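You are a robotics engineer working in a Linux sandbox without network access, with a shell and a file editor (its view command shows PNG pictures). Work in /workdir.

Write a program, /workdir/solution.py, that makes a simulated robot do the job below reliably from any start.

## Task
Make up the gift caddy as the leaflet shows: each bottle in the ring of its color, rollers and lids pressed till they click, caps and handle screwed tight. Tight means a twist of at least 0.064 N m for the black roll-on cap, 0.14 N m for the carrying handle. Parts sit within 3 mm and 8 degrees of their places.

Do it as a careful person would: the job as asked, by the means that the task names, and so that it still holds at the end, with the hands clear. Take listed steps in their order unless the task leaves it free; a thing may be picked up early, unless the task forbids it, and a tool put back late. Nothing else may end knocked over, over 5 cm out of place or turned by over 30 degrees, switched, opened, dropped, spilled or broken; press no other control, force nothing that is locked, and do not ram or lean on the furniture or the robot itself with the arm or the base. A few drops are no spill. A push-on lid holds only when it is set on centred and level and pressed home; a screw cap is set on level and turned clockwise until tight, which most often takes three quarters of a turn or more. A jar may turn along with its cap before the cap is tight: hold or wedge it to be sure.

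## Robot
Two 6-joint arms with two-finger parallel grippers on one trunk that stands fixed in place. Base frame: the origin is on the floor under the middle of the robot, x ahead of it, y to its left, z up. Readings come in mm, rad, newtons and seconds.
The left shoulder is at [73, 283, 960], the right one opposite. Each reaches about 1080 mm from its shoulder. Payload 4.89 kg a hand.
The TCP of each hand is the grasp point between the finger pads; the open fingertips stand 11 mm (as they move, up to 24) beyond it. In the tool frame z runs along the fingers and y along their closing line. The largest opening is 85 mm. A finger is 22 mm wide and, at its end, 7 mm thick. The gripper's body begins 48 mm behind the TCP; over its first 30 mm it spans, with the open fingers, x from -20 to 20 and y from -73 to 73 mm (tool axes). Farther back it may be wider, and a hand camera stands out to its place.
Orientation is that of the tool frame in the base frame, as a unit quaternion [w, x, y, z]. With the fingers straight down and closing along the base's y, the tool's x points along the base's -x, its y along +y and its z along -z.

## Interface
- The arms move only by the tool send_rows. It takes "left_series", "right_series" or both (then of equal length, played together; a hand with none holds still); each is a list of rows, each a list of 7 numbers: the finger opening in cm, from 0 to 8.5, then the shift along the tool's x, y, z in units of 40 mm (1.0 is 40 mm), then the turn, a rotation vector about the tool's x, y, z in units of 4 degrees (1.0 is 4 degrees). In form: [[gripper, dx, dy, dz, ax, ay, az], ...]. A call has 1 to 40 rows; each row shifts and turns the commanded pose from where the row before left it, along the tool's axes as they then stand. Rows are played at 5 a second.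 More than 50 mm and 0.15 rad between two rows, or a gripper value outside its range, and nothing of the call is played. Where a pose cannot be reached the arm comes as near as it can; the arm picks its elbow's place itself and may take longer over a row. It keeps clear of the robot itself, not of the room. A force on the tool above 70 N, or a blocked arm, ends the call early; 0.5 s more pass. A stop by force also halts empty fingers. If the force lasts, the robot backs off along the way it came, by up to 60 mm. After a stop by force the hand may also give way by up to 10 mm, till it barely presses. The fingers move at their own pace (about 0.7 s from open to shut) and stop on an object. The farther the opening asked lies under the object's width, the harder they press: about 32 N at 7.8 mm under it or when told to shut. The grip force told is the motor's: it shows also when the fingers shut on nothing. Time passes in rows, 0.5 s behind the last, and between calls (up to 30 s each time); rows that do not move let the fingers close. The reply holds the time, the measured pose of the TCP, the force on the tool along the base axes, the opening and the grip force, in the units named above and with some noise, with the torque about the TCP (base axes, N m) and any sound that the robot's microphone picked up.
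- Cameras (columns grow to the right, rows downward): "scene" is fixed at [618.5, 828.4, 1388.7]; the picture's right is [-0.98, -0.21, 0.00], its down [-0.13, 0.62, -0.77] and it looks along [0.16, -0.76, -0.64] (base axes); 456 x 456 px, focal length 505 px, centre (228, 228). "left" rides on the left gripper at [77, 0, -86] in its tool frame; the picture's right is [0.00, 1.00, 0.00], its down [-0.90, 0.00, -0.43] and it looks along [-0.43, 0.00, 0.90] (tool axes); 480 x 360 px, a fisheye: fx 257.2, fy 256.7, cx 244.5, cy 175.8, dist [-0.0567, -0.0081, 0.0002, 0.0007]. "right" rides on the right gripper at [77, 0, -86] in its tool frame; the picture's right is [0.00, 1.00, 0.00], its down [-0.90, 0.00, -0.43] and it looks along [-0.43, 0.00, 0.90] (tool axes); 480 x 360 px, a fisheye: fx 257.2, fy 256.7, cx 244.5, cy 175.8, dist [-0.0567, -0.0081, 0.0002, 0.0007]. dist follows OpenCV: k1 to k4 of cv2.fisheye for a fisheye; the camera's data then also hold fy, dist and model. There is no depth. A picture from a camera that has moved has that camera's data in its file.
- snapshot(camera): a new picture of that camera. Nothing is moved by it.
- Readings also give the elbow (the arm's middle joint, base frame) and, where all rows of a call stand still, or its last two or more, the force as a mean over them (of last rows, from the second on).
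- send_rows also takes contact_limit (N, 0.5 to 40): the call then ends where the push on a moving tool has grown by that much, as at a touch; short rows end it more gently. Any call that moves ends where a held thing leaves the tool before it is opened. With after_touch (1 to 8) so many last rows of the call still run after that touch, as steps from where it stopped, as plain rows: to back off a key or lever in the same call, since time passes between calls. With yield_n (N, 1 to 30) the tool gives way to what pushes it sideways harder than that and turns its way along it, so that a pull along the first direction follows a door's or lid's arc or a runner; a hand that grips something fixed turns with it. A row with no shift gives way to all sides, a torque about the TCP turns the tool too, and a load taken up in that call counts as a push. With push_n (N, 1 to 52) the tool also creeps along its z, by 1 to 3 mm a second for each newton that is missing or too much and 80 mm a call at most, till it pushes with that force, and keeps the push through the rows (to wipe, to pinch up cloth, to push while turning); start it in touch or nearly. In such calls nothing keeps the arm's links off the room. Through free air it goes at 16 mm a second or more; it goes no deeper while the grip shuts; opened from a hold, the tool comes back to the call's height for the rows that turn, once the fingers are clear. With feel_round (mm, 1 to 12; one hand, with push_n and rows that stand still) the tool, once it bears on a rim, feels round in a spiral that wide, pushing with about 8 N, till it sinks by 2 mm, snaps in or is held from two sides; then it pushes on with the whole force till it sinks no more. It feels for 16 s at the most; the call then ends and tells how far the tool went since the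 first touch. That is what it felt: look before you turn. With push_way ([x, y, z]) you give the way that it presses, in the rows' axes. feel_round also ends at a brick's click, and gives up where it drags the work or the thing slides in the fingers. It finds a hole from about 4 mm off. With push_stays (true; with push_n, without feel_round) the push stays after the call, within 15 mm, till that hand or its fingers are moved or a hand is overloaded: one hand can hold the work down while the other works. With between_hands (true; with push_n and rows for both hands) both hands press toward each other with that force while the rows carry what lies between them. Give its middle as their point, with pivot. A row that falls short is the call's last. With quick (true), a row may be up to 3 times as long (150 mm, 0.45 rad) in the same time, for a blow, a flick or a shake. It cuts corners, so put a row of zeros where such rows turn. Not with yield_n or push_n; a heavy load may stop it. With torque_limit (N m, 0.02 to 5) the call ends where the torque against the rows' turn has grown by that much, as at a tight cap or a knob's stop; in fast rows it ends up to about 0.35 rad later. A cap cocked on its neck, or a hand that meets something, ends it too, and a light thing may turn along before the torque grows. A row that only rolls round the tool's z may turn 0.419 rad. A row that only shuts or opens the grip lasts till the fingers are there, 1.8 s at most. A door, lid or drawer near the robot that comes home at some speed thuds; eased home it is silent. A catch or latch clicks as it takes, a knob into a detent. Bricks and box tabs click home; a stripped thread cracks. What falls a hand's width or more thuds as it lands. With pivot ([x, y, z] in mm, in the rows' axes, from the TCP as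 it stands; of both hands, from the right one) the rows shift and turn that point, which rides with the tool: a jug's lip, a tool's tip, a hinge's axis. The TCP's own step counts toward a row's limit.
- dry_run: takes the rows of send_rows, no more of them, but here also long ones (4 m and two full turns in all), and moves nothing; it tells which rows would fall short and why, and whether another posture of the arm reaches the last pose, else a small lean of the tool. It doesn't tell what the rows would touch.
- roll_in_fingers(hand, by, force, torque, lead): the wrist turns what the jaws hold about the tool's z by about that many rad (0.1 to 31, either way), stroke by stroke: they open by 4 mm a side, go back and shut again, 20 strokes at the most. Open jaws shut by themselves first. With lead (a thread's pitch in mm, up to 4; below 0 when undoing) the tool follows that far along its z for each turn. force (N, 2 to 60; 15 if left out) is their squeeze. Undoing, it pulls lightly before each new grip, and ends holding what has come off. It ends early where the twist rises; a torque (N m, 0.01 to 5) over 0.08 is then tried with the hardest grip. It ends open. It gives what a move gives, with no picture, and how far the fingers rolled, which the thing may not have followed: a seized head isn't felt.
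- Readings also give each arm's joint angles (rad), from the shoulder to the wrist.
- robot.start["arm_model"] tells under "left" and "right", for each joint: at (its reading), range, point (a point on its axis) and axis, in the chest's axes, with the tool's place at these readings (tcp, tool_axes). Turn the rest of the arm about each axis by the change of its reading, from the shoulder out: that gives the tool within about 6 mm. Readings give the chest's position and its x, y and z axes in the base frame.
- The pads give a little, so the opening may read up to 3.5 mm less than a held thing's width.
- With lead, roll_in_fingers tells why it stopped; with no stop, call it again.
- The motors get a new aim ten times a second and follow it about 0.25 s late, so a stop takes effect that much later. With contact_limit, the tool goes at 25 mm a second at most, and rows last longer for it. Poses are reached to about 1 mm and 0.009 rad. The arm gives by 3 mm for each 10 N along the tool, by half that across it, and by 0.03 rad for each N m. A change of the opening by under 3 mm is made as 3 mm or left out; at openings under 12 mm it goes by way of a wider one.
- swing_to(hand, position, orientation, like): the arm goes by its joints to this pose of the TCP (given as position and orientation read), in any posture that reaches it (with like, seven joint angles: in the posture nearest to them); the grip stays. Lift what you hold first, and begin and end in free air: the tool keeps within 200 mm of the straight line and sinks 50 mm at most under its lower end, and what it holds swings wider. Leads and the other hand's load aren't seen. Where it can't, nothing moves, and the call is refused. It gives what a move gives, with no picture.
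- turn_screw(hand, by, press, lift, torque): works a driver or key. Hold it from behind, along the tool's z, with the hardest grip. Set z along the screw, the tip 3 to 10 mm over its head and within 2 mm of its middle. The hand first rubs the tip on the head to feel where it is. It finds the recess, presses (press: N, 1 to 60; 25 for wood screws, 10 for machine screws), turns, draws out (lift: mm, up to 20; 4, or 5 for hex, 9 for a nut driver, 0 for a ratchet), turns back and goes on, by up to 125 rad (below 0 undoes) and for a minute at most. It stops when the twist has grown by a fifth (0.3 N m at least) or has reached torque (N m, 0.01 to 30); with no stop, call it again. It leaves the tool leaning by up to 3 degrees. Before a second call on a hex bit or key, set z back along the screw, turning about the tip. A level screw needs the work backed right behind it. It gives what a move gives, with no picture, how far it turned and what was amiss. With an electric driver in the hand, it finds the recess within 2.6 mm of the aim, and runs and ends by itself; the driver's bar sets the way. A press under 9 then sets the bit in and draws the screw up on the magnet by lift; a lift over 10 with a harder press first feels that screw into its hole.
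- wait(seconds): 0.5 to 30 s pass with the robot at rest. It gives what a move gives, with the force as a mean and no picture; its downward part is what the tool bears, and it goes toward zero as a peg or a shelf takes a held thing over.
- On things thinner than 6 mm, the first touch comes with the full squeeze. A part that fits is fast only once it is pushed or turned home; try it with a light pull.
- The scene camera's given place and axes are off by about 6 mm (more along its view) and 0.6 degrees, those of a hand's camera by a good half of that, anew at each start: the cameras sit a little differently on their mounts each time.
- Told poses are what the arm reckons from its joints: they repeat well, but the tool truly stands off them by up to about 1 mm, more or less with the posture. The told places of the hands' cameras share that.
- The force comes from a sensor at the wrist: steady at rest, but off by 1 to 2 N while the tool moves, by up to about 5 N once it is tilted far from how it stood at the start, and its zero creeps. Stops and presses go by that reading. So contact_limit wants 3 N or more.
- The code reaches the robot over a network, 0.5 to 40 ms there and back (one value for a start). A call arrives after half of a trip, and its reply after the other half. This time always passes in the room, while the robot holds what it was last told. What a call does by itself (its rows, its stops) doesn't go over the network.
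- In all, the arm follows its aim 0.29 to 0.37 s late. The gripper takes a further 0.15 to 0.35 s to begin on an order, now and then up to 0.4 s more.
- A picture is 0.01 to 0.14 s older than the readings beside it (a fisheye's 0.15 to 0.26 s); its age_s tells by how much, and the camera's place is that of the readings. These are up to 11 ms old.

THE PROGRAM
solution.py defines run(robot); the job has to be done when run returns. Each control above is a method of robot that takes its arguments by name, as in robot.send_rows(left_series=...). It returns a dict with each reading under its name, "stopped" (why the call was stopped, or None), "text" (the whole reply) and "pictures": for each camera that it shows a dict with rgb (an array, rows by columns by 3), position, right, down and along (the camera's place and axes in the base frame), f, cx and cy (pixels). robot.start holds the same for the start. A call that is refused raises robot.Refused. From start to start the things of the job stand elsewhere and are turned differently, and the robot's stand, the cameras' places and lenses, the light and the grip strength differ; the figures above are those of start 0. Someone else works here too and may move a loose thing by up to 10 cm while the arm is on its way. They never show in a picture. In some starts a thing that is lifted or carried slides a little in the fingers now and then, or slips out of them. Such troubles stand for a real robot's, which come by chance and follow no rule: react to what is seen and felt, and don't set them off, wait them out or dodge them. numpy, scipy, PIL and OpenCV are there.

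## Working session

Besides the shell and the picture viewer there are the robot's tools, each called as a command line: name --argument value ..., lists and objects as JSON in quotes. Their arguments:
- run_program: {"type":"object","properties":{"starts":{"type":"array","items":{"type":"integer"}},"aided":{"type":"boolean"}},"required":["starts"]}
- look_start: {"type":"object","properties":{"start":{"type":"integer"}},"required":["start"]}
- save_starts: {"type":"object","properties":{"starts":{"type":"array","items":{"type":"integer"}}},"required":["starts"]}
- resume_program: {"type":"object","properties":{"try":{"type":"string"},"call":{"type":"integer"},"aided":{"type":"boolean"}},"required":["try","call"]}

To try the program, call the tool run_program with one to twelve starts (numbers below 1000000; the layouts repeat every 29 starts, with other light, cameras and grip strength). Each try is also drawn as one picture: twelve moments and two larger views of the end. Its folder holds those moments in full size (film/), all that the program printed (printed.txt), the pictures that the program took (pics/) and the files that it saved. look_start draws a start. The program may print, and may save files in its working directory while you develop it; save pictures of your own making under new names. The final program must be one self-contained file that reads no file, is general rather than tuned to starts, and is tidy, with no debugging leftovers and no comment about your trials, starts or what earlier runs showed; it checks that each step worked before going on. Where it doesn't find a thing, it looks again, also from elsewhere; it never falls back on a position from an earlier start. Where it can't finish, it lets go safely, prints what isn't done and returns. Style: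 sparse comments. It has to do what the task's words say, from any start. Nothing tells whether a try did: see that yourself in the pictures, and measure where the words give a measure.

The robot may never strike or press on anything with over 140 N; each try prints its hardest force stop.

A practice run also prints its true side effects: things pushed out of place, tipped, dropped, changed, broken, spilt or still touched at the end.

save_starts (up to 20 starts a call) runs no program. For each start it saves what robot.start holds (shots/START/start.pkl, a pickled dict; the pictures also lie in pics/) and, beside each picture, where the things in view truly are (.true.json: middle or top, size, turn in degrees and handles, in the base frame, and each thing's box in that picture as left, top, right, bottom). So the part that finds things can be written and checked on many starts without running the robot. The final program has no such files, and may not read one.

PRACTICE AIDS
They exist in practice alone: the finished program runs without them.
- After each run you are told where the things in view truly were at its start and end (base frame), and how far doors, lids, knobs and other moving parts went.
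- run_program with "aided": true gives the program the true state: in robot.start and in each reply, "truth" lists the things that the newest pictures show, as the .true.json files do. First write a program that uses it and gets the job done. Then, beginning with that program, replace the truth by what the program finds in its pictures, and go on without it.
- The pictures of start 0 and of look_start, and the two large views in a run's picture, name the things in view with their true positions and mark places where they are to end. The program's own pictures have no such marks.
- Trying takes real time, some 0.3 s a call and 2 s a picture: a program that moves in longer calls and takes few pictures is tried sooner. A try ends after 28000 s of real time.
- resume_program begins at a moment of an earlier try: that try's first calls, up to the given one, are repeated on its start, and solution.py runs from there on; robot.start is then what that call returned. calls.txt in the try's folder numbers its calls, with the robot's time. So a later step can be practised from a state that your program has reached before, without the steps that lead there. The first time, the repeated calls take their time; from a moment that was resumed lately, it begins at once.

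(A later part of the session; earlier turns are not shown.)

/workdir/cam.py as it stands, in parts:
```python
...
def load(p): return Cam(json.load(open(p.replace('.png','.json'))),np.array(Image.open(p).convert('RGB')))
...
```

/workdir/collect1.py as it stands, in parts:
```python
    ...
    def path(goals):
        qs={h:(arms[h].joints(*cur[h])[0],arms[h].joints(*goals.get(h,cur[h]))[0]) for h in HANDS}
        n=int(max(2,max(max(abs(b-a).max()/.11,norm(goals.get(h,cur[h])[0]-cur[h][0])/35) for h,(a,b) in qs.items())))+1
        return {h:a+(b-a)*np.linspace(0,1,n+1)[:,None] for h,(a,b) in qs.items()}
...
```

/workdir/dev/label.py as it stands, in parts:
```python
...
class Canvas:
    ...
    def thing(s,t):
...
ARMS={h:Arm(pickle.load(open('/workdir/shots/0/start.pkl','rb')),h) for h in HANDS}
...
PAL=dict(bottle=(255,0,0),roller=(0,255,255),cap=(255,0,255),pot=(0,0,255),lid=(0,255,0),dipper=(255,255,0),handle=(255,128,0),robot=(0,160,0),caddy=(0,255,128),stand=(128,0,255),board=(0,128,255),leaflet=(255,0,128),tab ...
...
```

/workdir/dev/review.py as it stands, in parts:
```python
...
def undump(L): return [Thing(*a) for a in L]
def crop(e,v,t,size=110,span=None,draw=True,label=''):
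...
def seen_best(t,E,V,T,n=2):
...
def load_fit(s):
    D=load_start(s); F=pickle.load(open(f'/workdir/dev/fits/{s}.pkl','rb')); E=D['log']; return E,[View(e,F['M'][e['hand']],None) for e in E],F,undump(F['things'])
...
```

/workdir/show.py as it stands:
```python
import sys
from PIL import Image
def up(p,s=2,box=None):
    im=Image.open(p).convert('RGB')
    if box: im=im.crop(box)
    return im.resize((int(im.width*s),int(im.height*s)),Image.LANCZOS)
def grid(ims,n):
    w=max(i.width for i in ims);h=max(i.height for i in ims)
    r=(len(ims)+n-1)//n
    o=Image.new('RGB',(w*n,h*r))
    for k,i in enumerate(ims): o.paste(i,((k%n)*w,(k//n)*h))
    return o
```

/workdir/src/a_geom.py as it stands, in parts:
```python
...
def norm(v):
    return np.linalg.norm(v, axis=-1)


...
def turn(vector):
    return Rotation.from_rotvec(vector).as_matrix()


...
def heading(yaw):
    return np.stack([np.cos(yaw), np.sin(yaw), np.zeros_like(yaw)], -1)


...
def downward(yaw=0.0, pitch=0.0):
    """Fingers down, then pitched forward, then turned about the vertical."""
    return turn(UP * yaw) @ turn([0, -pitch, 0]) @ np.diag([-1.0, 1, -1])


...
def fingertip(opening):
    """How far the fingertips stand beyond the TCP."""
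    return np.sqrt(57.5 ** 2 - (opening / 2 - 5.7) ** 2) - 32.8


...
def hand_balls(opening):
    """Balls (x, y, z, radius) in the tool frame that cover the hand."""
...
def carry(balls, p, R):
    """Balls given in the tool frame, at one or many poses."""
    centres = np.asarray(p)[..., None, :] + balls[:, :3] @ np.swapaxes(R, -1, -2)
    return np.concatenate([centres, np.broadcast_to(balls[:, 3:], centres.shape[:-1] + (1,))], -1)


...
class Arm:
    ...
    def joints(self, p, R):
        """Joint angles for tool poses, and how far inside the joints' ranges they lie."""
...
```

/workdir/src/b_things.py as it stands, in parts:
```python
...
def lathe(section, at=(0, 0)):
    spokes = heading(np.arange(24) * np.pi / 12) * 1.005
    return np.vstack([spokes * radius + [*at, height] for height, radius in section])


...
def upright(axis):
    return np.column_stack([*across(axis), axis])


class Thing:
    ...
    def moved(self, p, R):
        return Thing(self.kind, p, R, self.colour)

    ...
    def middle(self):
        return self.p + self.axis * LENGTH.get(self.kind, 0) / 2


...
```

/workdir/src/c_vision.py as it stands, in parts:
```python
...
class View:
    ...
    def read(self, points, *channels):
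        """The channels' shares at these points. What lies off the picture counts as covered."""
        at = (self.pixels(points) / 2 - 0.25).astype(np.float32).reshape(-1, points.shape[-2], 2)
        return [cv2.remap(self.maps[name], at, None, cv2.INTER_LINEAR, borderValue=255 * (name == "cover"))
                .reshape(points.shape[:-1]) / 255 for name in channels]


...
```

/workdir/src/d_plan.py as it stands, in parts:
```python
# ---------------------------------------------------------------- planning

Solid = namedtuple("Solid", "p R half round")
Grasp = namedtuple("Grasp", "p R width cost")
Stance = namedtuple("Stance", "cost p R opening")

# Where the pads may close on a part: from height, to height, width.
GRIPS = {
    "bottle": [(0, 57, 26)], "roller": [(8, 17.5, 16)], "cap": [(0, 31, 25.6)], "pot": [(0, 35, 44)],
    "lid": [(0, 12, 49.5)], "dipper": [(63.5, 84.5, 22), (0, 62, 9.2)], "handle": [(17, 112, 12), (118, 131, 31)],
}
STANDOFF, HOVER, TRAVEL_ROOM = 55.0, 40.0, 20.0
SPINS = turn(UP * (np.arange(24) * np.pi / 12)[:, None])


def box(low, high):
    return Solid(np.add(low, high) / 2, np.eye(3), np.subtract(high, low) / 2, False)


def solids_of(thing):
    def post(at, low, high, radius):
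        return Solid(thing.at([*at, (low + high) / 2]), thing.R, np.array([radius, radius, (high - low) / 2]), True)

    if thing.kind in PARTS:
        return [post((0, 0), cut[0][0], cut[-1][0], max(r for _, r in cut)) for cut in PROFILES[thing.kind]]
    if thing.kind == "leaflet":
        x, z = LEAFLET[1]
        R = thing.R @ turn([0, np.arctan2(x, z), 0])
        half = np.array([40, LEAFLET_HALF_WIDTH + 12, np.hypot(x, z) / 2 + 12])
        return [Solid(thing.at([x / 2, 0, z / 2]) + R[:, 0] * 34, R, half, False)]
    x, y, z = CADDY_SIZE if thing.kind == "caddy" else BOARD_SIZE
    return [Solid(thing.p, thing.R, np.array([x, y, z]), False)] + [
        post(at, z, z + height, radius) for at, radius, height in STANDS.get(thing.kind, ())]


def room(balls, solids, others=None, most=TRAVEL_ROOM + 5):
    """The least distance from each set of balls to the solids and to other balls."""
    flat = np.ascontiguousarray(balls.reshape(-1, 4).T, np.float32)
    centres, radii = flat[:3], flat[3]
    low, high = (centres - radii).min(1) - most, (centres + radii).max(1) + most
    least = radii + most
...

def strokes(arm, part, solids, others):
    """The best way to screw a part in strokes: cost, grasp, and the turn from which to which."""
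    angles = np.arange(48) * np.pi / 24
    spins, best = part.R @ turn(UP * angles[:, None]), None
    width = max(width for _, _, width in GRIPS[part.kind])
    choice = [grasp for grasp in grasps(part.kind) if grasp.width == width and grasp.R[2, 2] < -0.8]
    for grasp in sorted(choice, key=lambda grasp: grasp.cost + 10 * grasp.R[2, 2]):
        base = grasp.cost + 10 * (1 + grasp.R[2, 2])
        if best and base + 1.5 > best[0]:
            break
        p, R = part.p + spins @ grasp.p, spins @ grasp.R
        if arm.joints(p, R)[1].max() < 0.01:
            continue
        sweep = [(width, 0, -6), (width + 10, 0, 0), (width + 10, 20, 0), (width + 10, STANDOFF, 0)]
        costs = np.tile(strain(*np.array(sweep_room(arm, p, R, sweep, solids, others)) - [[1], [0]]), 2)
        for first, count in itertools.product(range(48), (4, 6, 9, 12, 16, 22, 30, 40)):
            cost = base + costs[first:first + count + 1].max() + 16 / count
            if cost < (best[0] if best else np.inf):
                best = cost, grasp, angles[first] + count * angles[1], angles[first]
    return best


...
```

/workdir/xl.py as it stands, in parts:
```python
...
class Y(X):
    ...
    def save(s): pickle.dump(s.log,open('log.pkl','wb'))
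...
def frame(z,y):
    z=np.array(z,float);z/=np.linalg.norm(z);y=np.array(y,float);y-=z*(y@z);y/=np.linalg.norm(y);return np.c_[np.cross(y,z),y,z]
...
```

```bash
cd /workdir/dev; cat > /tmp/t.py <<'E'
import sys; sys.path.insert(0,'/workdir/dev')
from review import *
for s in range(58,86):
    F=pickle.load(open(f'fits/{s}.pkl','rb')); T=undump(F['things']); D=pickle.load(open(f'/workdir/shots/{s-58}/start.pkl','rb'))
    P=np.array([t.middle for t in T[4:]])
    print(s,np.round(F['table']),'cad',np.round(T[0].p[:2]),'L',np.round(D['left_position']),'R',np.round(D['right_position']),'parts x',np.round([P[:,0].min(),P[:,0].max()]),'y',np.round([P[:,1].min(),P[:,1].max()]), 'leaf',np.round(T[3].p[:2]))
E
OPENBLAS_NUM_THREADS=1 python /tmp/t.py
```

```text
58 [ 593. -593.] cad [845.  55.] L [ 696.  347. 1037.] R [ 538. -158. 1079.] parts x [659. 958.] y [-388.  476.] leaf [1010.   58.]
59 [ 593. -693.] cad [804. -29.] L [ 563.  284. 1017.] R [ 672. -331. 1037.] parts x [661. 981.] y [-452.  384.] leaf [1009.  -68.]
60 [ 643. -643.] cad [793. -21.] L [ 628.  330. 1079.] R [ 683. -261.  998.] parts x [ 713. 1014.] y [-452.  480.] leaf [1059.  -34.]
61 [ 593. -593.] cad [775.  54.] L [ 363.  646. 1011.] R [ 534. -170. 1003.] parts x [704. 979.] y [-377.  465.] leaf [1010.   26.]
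62 [ 593. -643.] cad [807. -27.] L [ 515.  221. 1042.] R [ 571. -169. 1041.] parts x [709. 980.] y [-411.  414.] leaf [1001.   25.]
63 [ 593. -693.] cad [782. -65.] L [ 627.  213. 1056.] R [ 643. -310. 1042.] parts x [722. 961.] y [-488.  381.] leaf [1002.  -71.]
64 [ 643. -643.] cad [842.  44.] L [ 586.  219. 1062.] R [ 541. -147. 1094.] parts x [ 702. 1028.] y [-412.  417.] leaf [1051.    5.]
65 [ 593. -593.] cad [789.  49.] L [ 537.  260. 1091.] R [ 567. -185.  999.] parts x [653. 981.] y [-404.  474.] leaf [1006.  119.]
66 [ 643. -643.] cad [799.  -9.] L [ 643.  388. 1018.] R [ 564. -194. 1014.] parts x [ 700. 1036.] y [-412.  422.] leaf [1046.   65.]
67 [ 593. -643.] cad [745.  -7.] L [ 710.  350. 1020.] R [ 586. -210. 1067.] parts x [654. 964.] y [-429.  429.] leaf [984.  60.]
68 [ 593. -593.] cad [821.  49.] L [683. 397. 997.] R [ 615. -201. 1010.] parts x [655. 968.] y [-376.  479.] leaf [1004.   64.]
69 [ 593. -593.] cad [822.  35.] L [ 559.  267. 1046.] R [ 624. -250. 1050.] parts x [658. 983.] y [-367.  481.] leaf [1009.  -22.]
70 [ 593. -643.] cad [768.  -9.] L [580. 219. 989.] R [ 572. -218. 1064.] parts x [700. 963.] y [-400.  425.] leaf [1014.   14.]
71 [ 593. -593.] cad [791.  48.] L [ 680.  328. 1042.] R [ 528. -188. 1089.] parts x [655. 953.] y [-381.  471.] leaf [1010.   58.]
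72 [ 593. -693.] cad [741. -30.] L [ 622.  214. 1016.] R [ 598. -286. 1084.] parts x [660. 981.] y [-438.  380.] leaf [1007. -158.]
73 [ 593. -693.] cad [839. -55.] L [ 676.  229. 1055.] R [ 625. -217. 1075.] parts x [651. 981.] y [-486.  401.] leaf [1008.  -35.]
74 [ 593. -693.] cad [731. -63.] L [ 664.  293. 1072.] R [ 660. -339. 1012.] parts x [662. 975.] y [-512.  385.] leaf [1004.   -8.]
75 [ 593. -643.] cad [786.  -2.] L [ 595.  359. 1086.] R [ 690. -218.  990.] parts x [673. 951.] y [-388.  431.] leaf [1008.  -29.]
76 [ 593. -593.] cad [806.  40.] L [586. 251. 994.] R [ 540. -148. 1057.] parts x [702. 977.] y [-355.  485.] leaf [1014.   90.]
77 [ 593. -593.] cad [734.  76.] L [ 637.  416. 1015.] R [ 528. -186. 1000.] parts x [706. 960.] y [-394.  469.] leaf [1009.   34.]
78 [ 593. -643.] cad [810.  20.] L [630. 256. 991.] R [ 567. -238. 1009.] parts x [671. 978.] y [-450.  423.] leaf [1011.   15.]
79 [ 643. -693.] cad [804. -50.] L [ 538.  157. 1080.] R [ 518. -294. 1017.] parts x [703. 994.] y [-499.  384.] leaf [1059. -129.]
80 [ 593. -693.] cad [802. -50.] L [ 641.  261. 1038.] R [ 664. -328. 1064.] parts x [706. 966.] y [-473.  377.] leaf [998.  -6.]
81 [ 593. -593.] cad [828.  46.] L [ 566.  325. 1074.] R [ 598. -179. 1051.] parts x [700. 982.] y [-375.  455.] leaf [994.  98.]
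82 [ 593. -693.] cad [812. -77.] L [ 577.  223. 1016.] R [ 644. -303. 1079.] parts x [653. 981.] y [-485.  377.] leaf [1000. -102.]
83 [ 593. -693.] cad [810. -59.] L [615. 239. 988.] R [ 516. -218. 1071.] parts x [658. 979.] y [-476.  361.] leaf [1002.  -11.]
84 [ 593. -643.] cad [820.  -4.] L [ 567.  296. 1072.] R [ 545. -241.  991.] parts x [673. 968.] y [-367.  408.] leaf [992. -59.]
85 [ 593. -643.] cad [789.  27.] L [ 570.  316. 1046.] R [ 636. -223. 1056.] parts x [649. 975.] y [-419.  415.] leaf [999. -60.]
```

```bash
cd /workdir/dev; export OPENBLAS_NUM_THREADS=1; time python plantest.py 60 61 62; cat t2.log | tail -2
```

```text
60 33s rollerl45:4.3 rollerl60:4.5 rollerl60:4.6 rollerl-60:6.2 capr75:3.9
61 34s [bottle NONE pick[1.0, None] seat[0.9, 0.9] [979. 300. 753.] [ 1. -0.  0.]] rollerl75:4.4 rollerl75:4.4 [roller NONE pick[None, None] seat[1.9, 1.9] [727. 317. 758.] [ 1.  -0.3  0. ]] lidl0:2.6 lidl15:3.1
62 42s bottlel-75:4.7 [bottle NONE pick[1.1, None] seat[1.0, 1.0] [976. 293. 753.] [ 1.   0.1 -0. ]] rollerl-45:4.4 rollerl-45:4.4 rollerr-60:4.5 rollerl-60:4.6 capr15:1.6
22906 0.70 92 128 77 64 50 243 119 73 12 134 35 121 50 38 43 86 57 94 91
25617 0.80 84 121 70 57 44 214 108 67 10 126 32 105 47 34 40 76 51 83 82
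real	1m48.325s
user	1m44.743s
sys	0m2.295s
```

```bash
cd /workdir/dev; export OPENBLAS_NUM_THREADS=1; cat > topview.py <<'E'
from review import *
def topview(T,tb=None,k=1.0,box=(600,1100,-560,560),extra=()):
    x0,x1,y0,y1=box; im=np.full((int((x1-x0)*k),int((y1-y0)*k),3),235,np.uint8)
    def px(P): return np.rint(np.c_[(y1-P[:,1])*k,(x1-P[:,0])*k]).astype(np.int32)
    for t in sorted(T,key=lambda t:t.middle[2]):
        for pt in SHAPES[t.kind]:
            if pt.channel in('face',) and t.kind=='caddy': continue
            for P in pt.pieces:
                c=PAL.get(pt.channel,(90,90,90)); hull=cv2.convexHull(px(t.at(P)))
                cv2.polylines(im,[hull],True,tuple(int(v*.7) for v in c),1,cv2.LINE_AA)
    for B in extra:
        for b in B: cv2.circle(im,tuple(map(int,px(b[None,:3])[0])),int(b[3]*k),(0,0,0),1,cv2.LINE_AA)
    return Image.fromarray(im)
if __name__=='__main__':
    ims=[]
    for s in map(int,sys.argv[1:]):
        F=pickle.load(open(f'fits/{s}.pkl','rb')); ims.append(topview(undump(F['things']),k=.8))
    grid(ims,2).save('/workdir/v/a.png')
E
python topview.py 58 59 60 61 62 63
```

```text
(no output)
```

View /workdir/v/a.png

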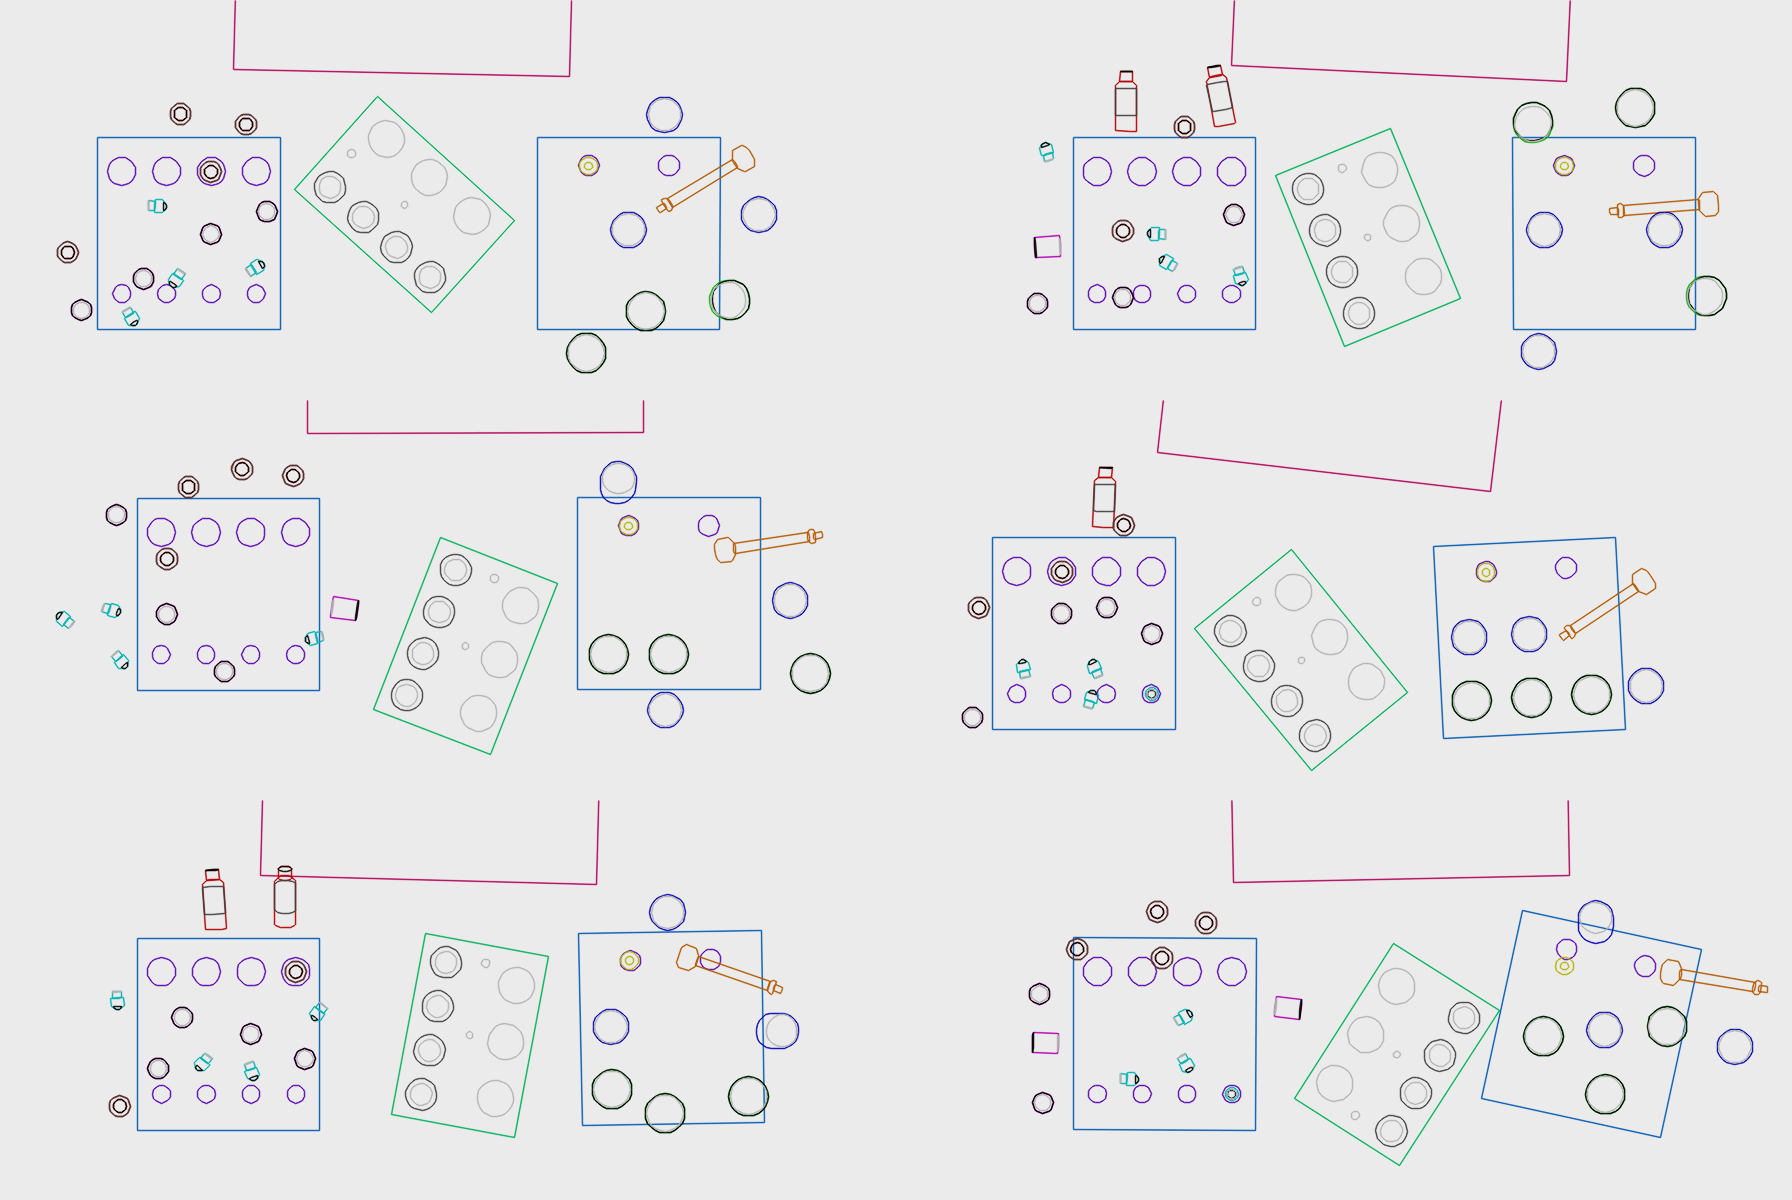

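```bash
cd /workdir; python - <<'E'
s=open('src/d_plan.py').read()
i=s.index('def strokes(')
head='''# ---------------------------------------------------------------- planning

SOLID = np.dtype([("p", "f4", 3), ("R", "f4", (3, 3)), ("half", "f4", 3), ("round", "?"), ("extent", "f4", 3)])
Grasp = namedtuple("Grasp", "p R width cost")
Stance = namedtuple("Stance", "cost p R opening")
Plan = namedtuple("Plan", "cost grasp stances")

# Where the pads may close on a part: from height, to height, width.
GRIPS = {
    "bottle": [(0, 57, 26)], "roller": [(8, 17.5, 16)], "cap": [(0, 31, 25.6)], "pot": [(0, 35, 44)],
    "lid": [(0, 12, 49.5)], "dipper": [(63.5, 84.5, 22), (0, 62, 9.2)], "handle": [(17, 112, 12), (118, 131, 31)],
}
STANDOFF, HOVER, TRAVEL_ROOM = 55.0, 40.0, 20.0
SPINS = turn(UP * (np.arange(24) * np.pi / 12)[:, None])


def solid(p, R, half, is_round=False):
    return np.array([(p, R, half, is_round, abs(R) @ half)], SOLID)


def box(low, high):
    return solid(np.add(low, high) / 2, np.eye(3), np.subtract(high, low) / 2)


def solids_of(thing):
    def post(at, low, high, radius):
        return solid(thing.at([*at, (low + high) / 2]), thing.R, [radius, radius, (high - low) / 2], True)

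    if thing.kind in PARTS:
        return np.hstack([post((0, 0), cut[0][0], cut[-1][0], max(r for _, r in cut)) for cut in PROFILES[thing.kind]])
    if thing.kind == "leaflet":
        x, z = LEAFLET[1]
        R = thing.R @ turn([0, np.arctan2(x, z), 0])
        return solid(thing.at([x / 2, 0, z / 2]) + R[:, 0] * 34, R, [40, LEAFLET_HALF_WIDTH + 12, np.hypot(x, z) / 2 + 12])
    size = CADDY_SIZE if thing.kind == "caddy" else BOARD_SIZE
    return np.hstack([solid(thing.p, thing.R, size)] + [
        post(at, size[2], size[2] + height, radius) for at, radius, height in STANDS.get(thing.kind, ())])


def room(balls, solids, others=None, most=TRAVEL_ROOM + 5):
    """The least distance from each set of balls to the solids and to other balls."""
    flat = np.ascontiguousarray(balls.reshape(-1, 4).T, np.float32)
    centres, radii = flat[:3], flat[3]
    low, high = (centres - radii).min(1) - most, (centres + radii).max(1) + most
    least = radii + most
    for p, R, half, is_round, _ in solids[((solids["p"] + solids["extent"] > low)
                                           & (solids["p"] - solids["extent"] < high)).all(1)]:
        off = abs(R.T @ centres - (p @ R)[:, None])
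        if is_round:
            off[1] = np.sqrt(off[0] ** 2 + off[1] ** 2)
            off, half = off[1:], half[1:]
        off = np.maximum(off - half[:, None], 0)
        least = np.minimum(least, np.sqrt((off * off).sum(0)))
    if others is not None:
        near = others[((others[:, :3] + others[:, 3:] > low) & (others[:, :3] - others[:, 3:] < high)).all(1)]
        if len(near):
            least = np.minimum(least, (cdist(centres.T, near[:, :3]) - near[:, 3]).min(1))
    return (least - radii).reshape(balls.shape[:-1]).min(-1)


def skin(part):
    """Small balls that cover a part."""
    rings = [(h, np.interp(h, *zip(*cut))) for cut in PROFILES[part.kind]
             for h in np.linspace(cut[0][0], cut[-1][0], 2 + int(cut[-1][0] - cut[0][0]) // 12)]
    points = part.at(lathe(rings)[::2])
    return np.column_stack([points, np.ones(len(points))])


def sweep_room(arm, p, R, sweep, solids, others=None):
    """The room along short straight moves, each (opening, back along the tool, up), and the joints' margin."""
    at = np.array([p - R[..., 2] * back + UP * up for _, back, up in sweep])
    q, margin = arm.joints(at, np.broadcast_to(R, at.shape + (3,)))
    hand = np.array([carry(hand_balls(round(opening)), here, R) for (opening, _, _), here in zip(sweep, at)])
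    groups = hand[..., :-BODY_BALLS, :], hand[..., -BODY_BALLS:, :], arm.balls(q)
    return np.min([room(balls, solids, others, 8) for balls in groups], (0, 1)), margin.min(0)


def strain(clear, margin):
    """A cost that grows as the room or the joints' margin shrinks."""
    cost = 2 / np.clip(clear + 0.5, 0.1, 8) + 0.05 / np.clip(margin + 0.02, 0.01, 0.3)
    return np.where((clear > 0.4) & (margin > 0.01), cost, np.inf)


@lru_cache
def grasps(kind):
    """Tool poses in the part's frame. Each stands for all its turns about the part's axis."""
    found, own = {}, solids_of(Thing(kind, np.zeros(3), np.eye(3)))
    for low, high, width in GRIPS[kind]:
        tip, line = fingertip(width), np.arange(low, high, 0.25)[:, None] * UP
        for lean in rad(np.arange(-180, 180, 15)):
            R = downward(0, lean)
            shallow = (width / 2 - 1.8 - PAD_HALF_WIDTH * abs(np.cos(lean))) / max(abs(np.sin(lean)), 0.1)
            heights = np.arange(low - 3, high + 5, max(2, (high - low) / 8))
            for depth, height in itertools.product({np.clip(shallow, -6, 12), 6, 12}, heights):
                p = UP * height - R[:, 2] * (tip - depth)
                x, _, z = ((line - p) @ R).T
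                contact = np.sum((abs(x) < PAD_HALF_WIDTH) & (z < tip) & (z > tip - PAD_LENGTH)) / 4
                if contact > 6.5 and room(carry(hand_balls(round(width) + 3), p, R), own) > 0.8:
                    cost = 10 / min(contact, 22) + abs(height - LENGTH[kind] / 2) / 200
                    found[lean, *np.round(p)] = Grasp(p, R, width, cost)
    # Short parts can also be taken by their two ends.
    length, R = LENGTH[kind], turn([np.pi / 2, 0, 0])
    for aside in (-6, 0, 6) if length < 40 else ():
        p = UP * length / 2 + R @ [aside, 0, min(RADIUS[kind] - 3, 12) - fingertip(length)]
        found[aside] = Grasp(p, R, length, 2 + abs(aside) / 10)
    return list(found.values())


def grasp_of(load, width):
    """The grasp by which a hand holds its load, which is given in the tool's frame."""
    return Grasp(-load.p @ load.R, load.R.T, width, 0.0)


class Station:
    """The ways in which an arm can take a part from one pose, or leave it there."""

    def __init__(self, arm, part, solids, choice=None, others=None, rise=HOVER):
        self.arm, self.solids, self.others, self.rise, self.known = arm, solids, others, rise, {}
        self.grasps = choice or grasps(part.kind)
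        spins = part.R @ SPINS
        self.p = part.p + np.einsum("sij,gj->gsi", spins, [grasp.p for grasp in self.grasps])
        self.R = spins @ np.array([grasp.R for grasp in self.grasps])[:, None]
        self.ease, self.least = np.full((2, *self.p.shape[:2]), np.inf)
        widths = np.array([[grasp.width] for grasp in self.grasps])
        for width in np.unique(widths):
            able = (widths == width) & (self.R[..., 2, 2] < -0.15)
            p, R, balls = self.p[able], self.R[able], hand_balls(round(width))
            if able.any():
                q, margin = arm.joints(p, R)
                tips = balls[(balls[:, 2] > fingertip(width) - 8) & (balls[:, 0] != 0)]
                clear = np.minimum(room(carry(tips, p, R), solids, most=8), room(carry(balls[-3:], p, R), solids, most=8))
                self.ease[able] = 2 * (1 + R[:, 2, 2]) + 0.05 * abs(q[:, 5])
                self.least[able] = self.ease[able] + strain(clear, margin)

    def stance(self, index):
        """The best way to stand with one grasp, if there is any."""
        if index not in self.known:
            width, best, order = self.grasps[index].width, None, np.argsort(self.least[index])
            for spins in np.split(order, 6):
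                spins = spins[self.least[index, spins] < (best.cost - 0.1 if best else np.inf)]
                if not len(spins):
                    break
                p, R = self.p[index, spins], self.R[index, spins]
                shut = self.check(p, R, [(width, 0, self.rise * f) for f in (0, 0.35, 1)])
                for play in (18, 10, 5) if np.isfinite(strain(*shut)).any() else ():
                    clear, margin = np.minimum(shut, self.check(p, R, [
                        (width + play, back, 0) for back in (0, 12, 28, STANDOFF)]))
                    costs = self.ease[index, spins] + strain(np.minimum(clear, play / 2), margin)
                    i = costs.argmin()
                    if costs[i] < (best.cost if best else np.inf):
                        best = Stance(costs[i], p[i], R[i], width + play)
            self.known[index] = best
        return self.known[index]

    def check(self, p, R, sweep):
        return sweep_room(self.arm, p, R, sweep, self.solids, self.others)


def best_plan(*stations, limit=12.0):
    """The grasp that serves all the stations best, with its stance at each."""
    bounds = sum(station.least.min(1) for station in stations) + [grasp.cost for grasp in stations[0].grasps]
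    best = None
    for count, index in enumerate(np.argsort(bounds)):
        if bounds[index] + 0.01 * count >= limit:
            break
        if all(station.stance(index) for station in stations):
            grasp, stances = stations[0].grasps[index], [station.stance(index) for station in stations]
            cost = grasp.cost + sum(stance.cost for stance in stances)
            if cost < limit:
                best, limit = Plan(cost, grasp, stances), cost
    return best


def resting_poses(part, spot):
    """The ways in which a part can be left on a spot of the table."""
    kind = part.kind
    standing = [part.moved(spot, np.eye(3))] * (kind in ("bottle", "cap", "pot", "lid"))
    return standing + [part.moved(spot + UP * RADIUS[kind] - axis * LENGTH[kind] / 2, upright(axis))
                       for axis in heading(np.arange(8) * np.pi / 4)]


'''
open('src/d_plan.py','w').write(head+s[i:])
E
cat > dev/plantest.py <<'E'
from review import *
import time
SEAT=dict(bottle=9,roller=77.5,cap=76,pot=9,lid=36,dipper=9,handle=17)
def lean(g): return round(np.degrees(np.arctan2(g.R[0,2],-g.R[2,2])))
for s in map(int,sys.argv[1:]):
    F=pickle.load(open(f'fits/{s}.pkl','rb')); T=undump(F['things']); tb=F['table']; caddy=T[0]; t0=time.time(); txt=[]
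    for t in T[1:3]: t.p[2]=740
    fixed=[box((tb[0],tb[1],600),(1400,700,740)),box((-500,tb[1]-200,0),(1500,tb[1]+8,2000))]
    loose=T[4:]; T=T[:4]
    for kind,places in(('bottle',RINGS),('roller',RINGS),('cap',RINGS),('pot',WELLS),('lid',WELLS),('dipper',[DIPPER_HOLE]),('handle',[INSERT])):
        todo=list(enumerate(places))
        while todo:
            best=None
            for i,at in todo if kind=='bottle' else todo[:1]:
                seat=Thing(kind,caddy.at([*at,SEAT[kind]]),np.eye(3))
                for part in [t for t in loose if t.kind==kind and (kind!='bottle' or t.colour==COLOURS[i])]:
                    S=np.hstack(fixed+[solids_of(t) for t in T+loose if t is not part])
                    for h in HANDS:
                        r=best_plan(Station(ARMS[h],part,S),Station(ARMS[h],seat,S),limit=best[0][0] if best else 12)
                        if r: best=r,h,part,seat,(i,at)
            if best is None:
                i,at=todo[0]; part=[t for t in loose if t.kind==kind and (kind!='bottle' or t.colour==COLOURS[i])][0]; seat=Thing(kind,caddy.at([*at,SEAT[kind]]),np.eye(3))
                S=np.hstack(fixed+[solids_of(t) for t in T+loose if t is not part])
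                a=[best_plan(Station(ARMS[h],part,S)) for h in HANDS]; b=[best_plan(Station(ARMS[h],seat,S)) for h in HANDS]
                txt.append(f'[{kind} NONE pick{[r and round(float(r[0]),1) for r in a]} seat{[r and round(float(r[0]),1) for r in b]} {np.round(part.middle)} {np.round(part.axis,1)}]'); item=todo[0]
            else:
                r,h,part,seat,item=best
                if r[0]>4.8 or h!=('left' if kind in PARTS[:3] else 'right') and r[0]>3.5: txt.append(f'{kind}{h[0]}{lean(r[1])}:{r[0]:.1f}')
            todo.remove(item); loose.remove(part); T.append(seat)
    print(s,'%.0fs'%(time.time()-t0),' '.join(txt),flush=True)
E
cd dev; export OPENBLAS_NUM_THREADS=1; python -m cProfile -s tottime plantest.py 61 | head -30
```

```text
61 7s [bottle NONE pick[1.0, None] seat[0.9, 0.9] [979. 300. 753.] [ 1. -0.  0.]] [roller NONE pick[4.4, None] seat[1.9, 1.9] [727. 317. 758.] [ 1.  -0.3  0. ]]
         2080103 function calls (2063441 primitive calls) in 7.930 seconds

   Ordered by: internal time

   ncalls  tottime  percall  cumtime  percall filename:lineno(function)
     9316    1.487    0.000    1.993    0.000 d_plan.py:40(room)
    10078    0.976    0.000    1.094    0.000 a_geom.py:102(carry)
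    84667    0.858    0.000    0.858    0.000 {method 'reduce' of 'numpy.ufunc' objects}
     2480    0.755    0.000    1.614    0.001 a_geom.py:155(balls)
     1346    0.536    0.000    2.912    0.002 a_geom.py:117(joints)
      184    0.432    0.002    5.675    0.031 d_plan.py:117(__init__)
    11575    0.421    0.000    0.435    0.000 shape_base.py:380(stack)
     7440    0.203    0.000    0.203    0.000 a_geom.py:141(along)
     7749    0.143    0.000    0.241    0.000 a_geom.py:50(heading)
        7    0.102    0.015    0.596    0.085 d_plan.py:84(grasps)
     4090    0.085    0.000    0.392    0.000 _linalg.py:2623(norm)
     2796    0.079    0.000    0.210    0.000 numeric.py:1556(cross)
    39836    0.076    0.000    0.076    0.000 {built-in method builtins.abs}
      184    0.075    0.000    0.075    0.000 {built-in method numpy._core._multiarray_umath.c_einsum}
    11216    0.067    0.000    0.099    0.000 _stride_tricks_impl.py:340(_broadcast_to)
    47355    0.066    0.000    0.103    0.000 numeric.py:324(full)
    89/86    0.061    0.001    0.065    0.001 {built-in method _imp.create_dynamic}
     2480    0.061    0.000    0.392    0.000 a_geom.py:138(_chain)
        1    0.059    0.059    7.934    7.934 plantest.py:1(<module>)
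     9316    0.057    0.000    0.057    0.000 {built-in method numpy.ascontiguousarray}
      497    0.057    0.000    0.057    0.000 {built-in method marshal.loads}
    16736    0.051    0.000    0.051    0.000 {built-in method numpy.array}
     1134    0.043    0.000    1.411    0.001 d_plan.py:69(sweep_room)
    16776    0.038    0.000    0.058    0.000 numeric.py:1420(normalize_axis_tuple)
```

```bash
cd /workdir/dev; export OPENBLAS_NUM_THREADS=1; tail -2 t2.log; python plantest.py $(seq 58 85)
```

```text
25617 0.80 84 121 70 57 44 214 108 67 10 126 32 105 47 34 40 76 51 83 82
28370 0.90 78 116 64 53 39 192 102 62 10 121 30 95 43 31 38 68 45 72 72
58 6s rollerr-45:4.3 [roller NONE pick[2.1, None] seat[1.9, 2.3] [752. 340. 758.] [-0.8  0.5  0. ]] [handle NONE pick[None, 1.5] seat[1.5, 1.2] [ 873. -320.  756.] [ 0.5 -0.9 -0.1]]
59 6s [bottle NONE pick[1.0, None] seat[0.9, 0.9] [974. 273. 753.] [ 1. -0.  0.]] [bottle NONE pick[1.1, 3.2] seat[0.9, 1.0] [981. 156. 753.] [ 1.   0.2 -0. ]] [roller NONE pick[2.0, None] seat[1.9, 1.9] [911. 372. 748.] [ 1.   0.3 -0. ]] [roller NONE pick[2.3, 2.3] seat[1.9, 1.9] [755. 130. 758.] [-1.  -0.3  0. ]]
60 6s rollerl-60:6.2 capr75:3.9
61 6s [bottle NONE pick[1.0, None] seat[0.9, 0.9] [979. 300. 753.] [ 1. -0.  0.]] [roller NONE pick[4.4, None] seat[1.9, 1.9] [727. 317. 758.] [ 1.  -0.3  0. ]]
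62 6s [bottle NONE pick[1.1, None] seat[1.0, 1.0] [976. 293. 753.] [ 1.   0.1 -0. ]]
63 6s rollerr-45:4.2 [roller NONE pick[2.8, 4.4] seat[1.9, 1.9] [752. 269. 758.] [-0. -1. -0.]]
64 6s [bottle NONE pick[1.1, None] seat[1.0, 1.0] [1028.  286.  753.] [ 1.  -0.1 -0. ]] [bottle NONE pick[1.1, None] seat[0.9, 0.9] [1024.  196.  766.] [ 0.9 -0.   0.4]] [handle NONE pick[None, 1.0] seat[1.2, 1.3] [ 889. -412.  756.] [ 0.8 -0.6 -0. ]]
65 6s [bottle NONE pick[0.9, None] seat[0.9, 0.9] [963. 289. 764.] [ 0.9 -0.   0.3]] [bottle NONE pick[1.0, None] seat[0.9, 1.0] [981. 346. 753.] [ 1. -0.  0.]]
66 7s [bottle NONE pick[1.2, None] seat[1.0, 1.0] [1033.  291.  753.] [ 1.   0.2 -0. ]] [roller NONE pick[3.4, None] seat[1.9, 1.9] [850. 402. 748.] [1.  0.2 0. ]] [roller NONE pick[4.0, None] seat[1.9, 1.9] [1036.  330.  748.] [ 0.4  0.9 -0. ]]
67 7s rollerr45:4.3 [roller NONE pick[3.0, None] seat[1.9, 1.9] [835. 420. 748.] [-0.2 -1.   0. ]]
68 6s [roller NONE pick[2.9, 3.8] seat[1.9, 2.3] [790. 143. 748.] [-0.9 -0.4  0. ]] handler75:5.2
69 6s [bottle NONE pick[1.1, None] seat[1.0, 1.0] [983. 250. 753.] [ 1.  -0.2  0. ]] [bottle NONE pick[0.9, None] seat[1.0, 0.9] [968. 353. 753.] [ 1. -0.  0.]] rollerl75:5.8 [handle NONE pick[None, 1.4] seat[1.2, 1.2] [ 885. -310.  757.] [ 1.  -0.1 -0. ]]
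70 6s rollerr-45:4.5
71 6s rollerr-45:4.2 [handle NONE pick[None, 1.4] seat[1.4, 1.2] [ 852. -323.  757.] [-0.1 -1.  -0. ]]
72 6s [bottle NONE pick[1.1, None] seat[0.9, 0.9] [981. 147. 753.] [ 1. -0. -0.]] rollerl60:5.3 [roller NONE pick[2.1, 2.1] seat[1.9, 1.9] [768.  89. 748.] [-0.6 -0.8  0. ]]
73 6s [bottle NONE pick[1.1, None] seat[1.0, 1.0] [980. 260. 753.] [ 1.  -0.1 -0. ]] [bottle NONE pick[1.1, None] seat[1.2, 0.9] [981. 186. 753.] [ 1.  0. -0.]] [roller NONE pick[3.4, 3.8] seat[2.0, 1.9] [752. 207. 758.] [ 0.8 -0.6 -0. ]] [roller NONE pick[None, None] seat[2.3, 1.9] [810. 101. 750.] [-0.7 -0.3 -0.7]]
74 6s [bottle NONE pick[1.1, None] seat[1.0, 0.9] [975. 255. 753.] [1. 0. 0.]] rollerl60:5.3 [roller NONE pick[4.3, None] seat[1.9, 1.9] [730. 356. 748.] [ 1.  -0.3 -0. ]] handler-75:6.3
75 7s [roller NONE pick[2.1, None] seat[1.9, 1.9] [892. 415. 748.] [ 1. -0. -0.]]
76 7s [bottle NONE pick[0.9, None] seat[0.9, 1.0] [977. 285. 763.] [0.9 0.  0.3]] rollerl60:6.1 [roller NONE pick[1.6, None] seat[1.9, 1.9] [795. 472. 750.] [-0.7  0.2 -0.7]]
77 7s rollerr-45:4.3 [roller NONE pick[2.1, None] seat[1.9, 1.9] [771. 466. 748.] [0.7 0.7 0. ]] [roller NONE pick[4.5, None] seat[1.9, 1.9] [870. 462. 748.] [-1.  -0.1  0. ]] [roller NONE pick[None, None] seat[1.9, 1.9] [840. 200. 748.] [ 0.7  0.7 -0. ]]
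78 6s [bottle NONE pick[1.1, None] seat[0.9, 1.0] [978. 268. 753.] [ 1.   0.1 -0. ]] [roller NONE pick[5.5, 4.2] seat[1.9, 1.9] [709. 241. 758.] [-0.2 -1.  -0. ]] [roller NONE pick[2.1, 2.2] seat[1.9, 2.0] [771. 124. 748.] [ 0.6 -0.8  0. ]]
79 6s rollerl-45:5.3 [roller NONE pick[3.6, None] seat[1.9, 1.9] [769. 269. 758.] [ 1.   0.1 -0. ]] [cap NONE pick[1.2, 1.6] seat[1.1, 1.0] [863.  86. 753.] [ 0. -1. -0.]]
80 6s [bottle NONE pick[1.0, 1.9] seat[0.9, 0.9] [966. 151. 765.] [ 0.9 -0.   0.4]] rollerl75:6.6 [roller NONE pick[2.0, 2.1] seat[2.0, 1.9] [759. 122. 758.] [ 0.9 -0.5 -0. ]]
81 6s [bottle NONE pick[1.4, None] seat[0.9, 1.2] [974. 381. 753.] [ 1. -0. -0.]] [bottle NONE pick[1.1, None] seat[1.0, 0.9] [982. 337. 753.] [ 1.  0. -0.]]
82 6s [bottle NONE pick[1.1, None] seat[0.9, 0.9] [981. 238. 753.] [ 1.  -0.2 -0. ]] [bottle NONE pick[1.1, None] seat[0.9, 0.9] [978. 160. 753.] [ 1.   0.1 -0. ]]
83 6s [bottle NONE pick[1.1, None] seat[0.9, 0.9] [979. 226. 753.] [ 1. -0. -0.]] rollerr-45:4.3 [roller NONE pick[None, None] seat[1.9, 1.9] [715. 188. 758.] [0.4 0.9 0. ]]
84 7s [roller NONE pick[None, None] seat[1.9, 1.9] [775. 403. 748.] [ 0.9  0.5 -0. ]]
85 6s [bottle NONE pick[1.1, None] seat[1.0, 1.0] [975. 234. 753.] [ 1. -0. -0.]] rollerr-45:4.3 [roller NONE pick[3.4, 4.5] seat[1.9, 1.9] [802. 146. 748.] [-1.  -0.2 -0. ]]
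```

```bash
cd /workdir/dev; export OPENBLAS_NUM_THREADS=1; tail -1 t2.log; cat > /tmp/t.py <<'E'
import sys; sys.path.insert(0,'/workdir/dev')
from topview import *
rows=[]
for s,c in((73,(810,101)),(77,(840,200)),(83,(715,188)),(84,(775,403)),(76,(795,472))):
    E,V,F,T=load_fit(s); t=min([t for t in T if t.kind=='roller'],key=lambda t:norm(t.middle[:2]-c))
    a=np.array(topview(T,k=2.2,box=(c[0]-50,c[0]+50,c[1]-50,c[1]+50)))[:220,:220]
    rows.append(Image.fromarray(np.hstack([a]+[crop(e,v,t,220,span=45) for e,v in seen_best(t,E,V,T,4)])))
grid(rows,1).save('/workdir/v/a.png')
E
python /tmp/t.py
```

```text
30737 72 110 59 49 37 171 91 57 9 115 28 88 40 29 36 62 42 67 69
```

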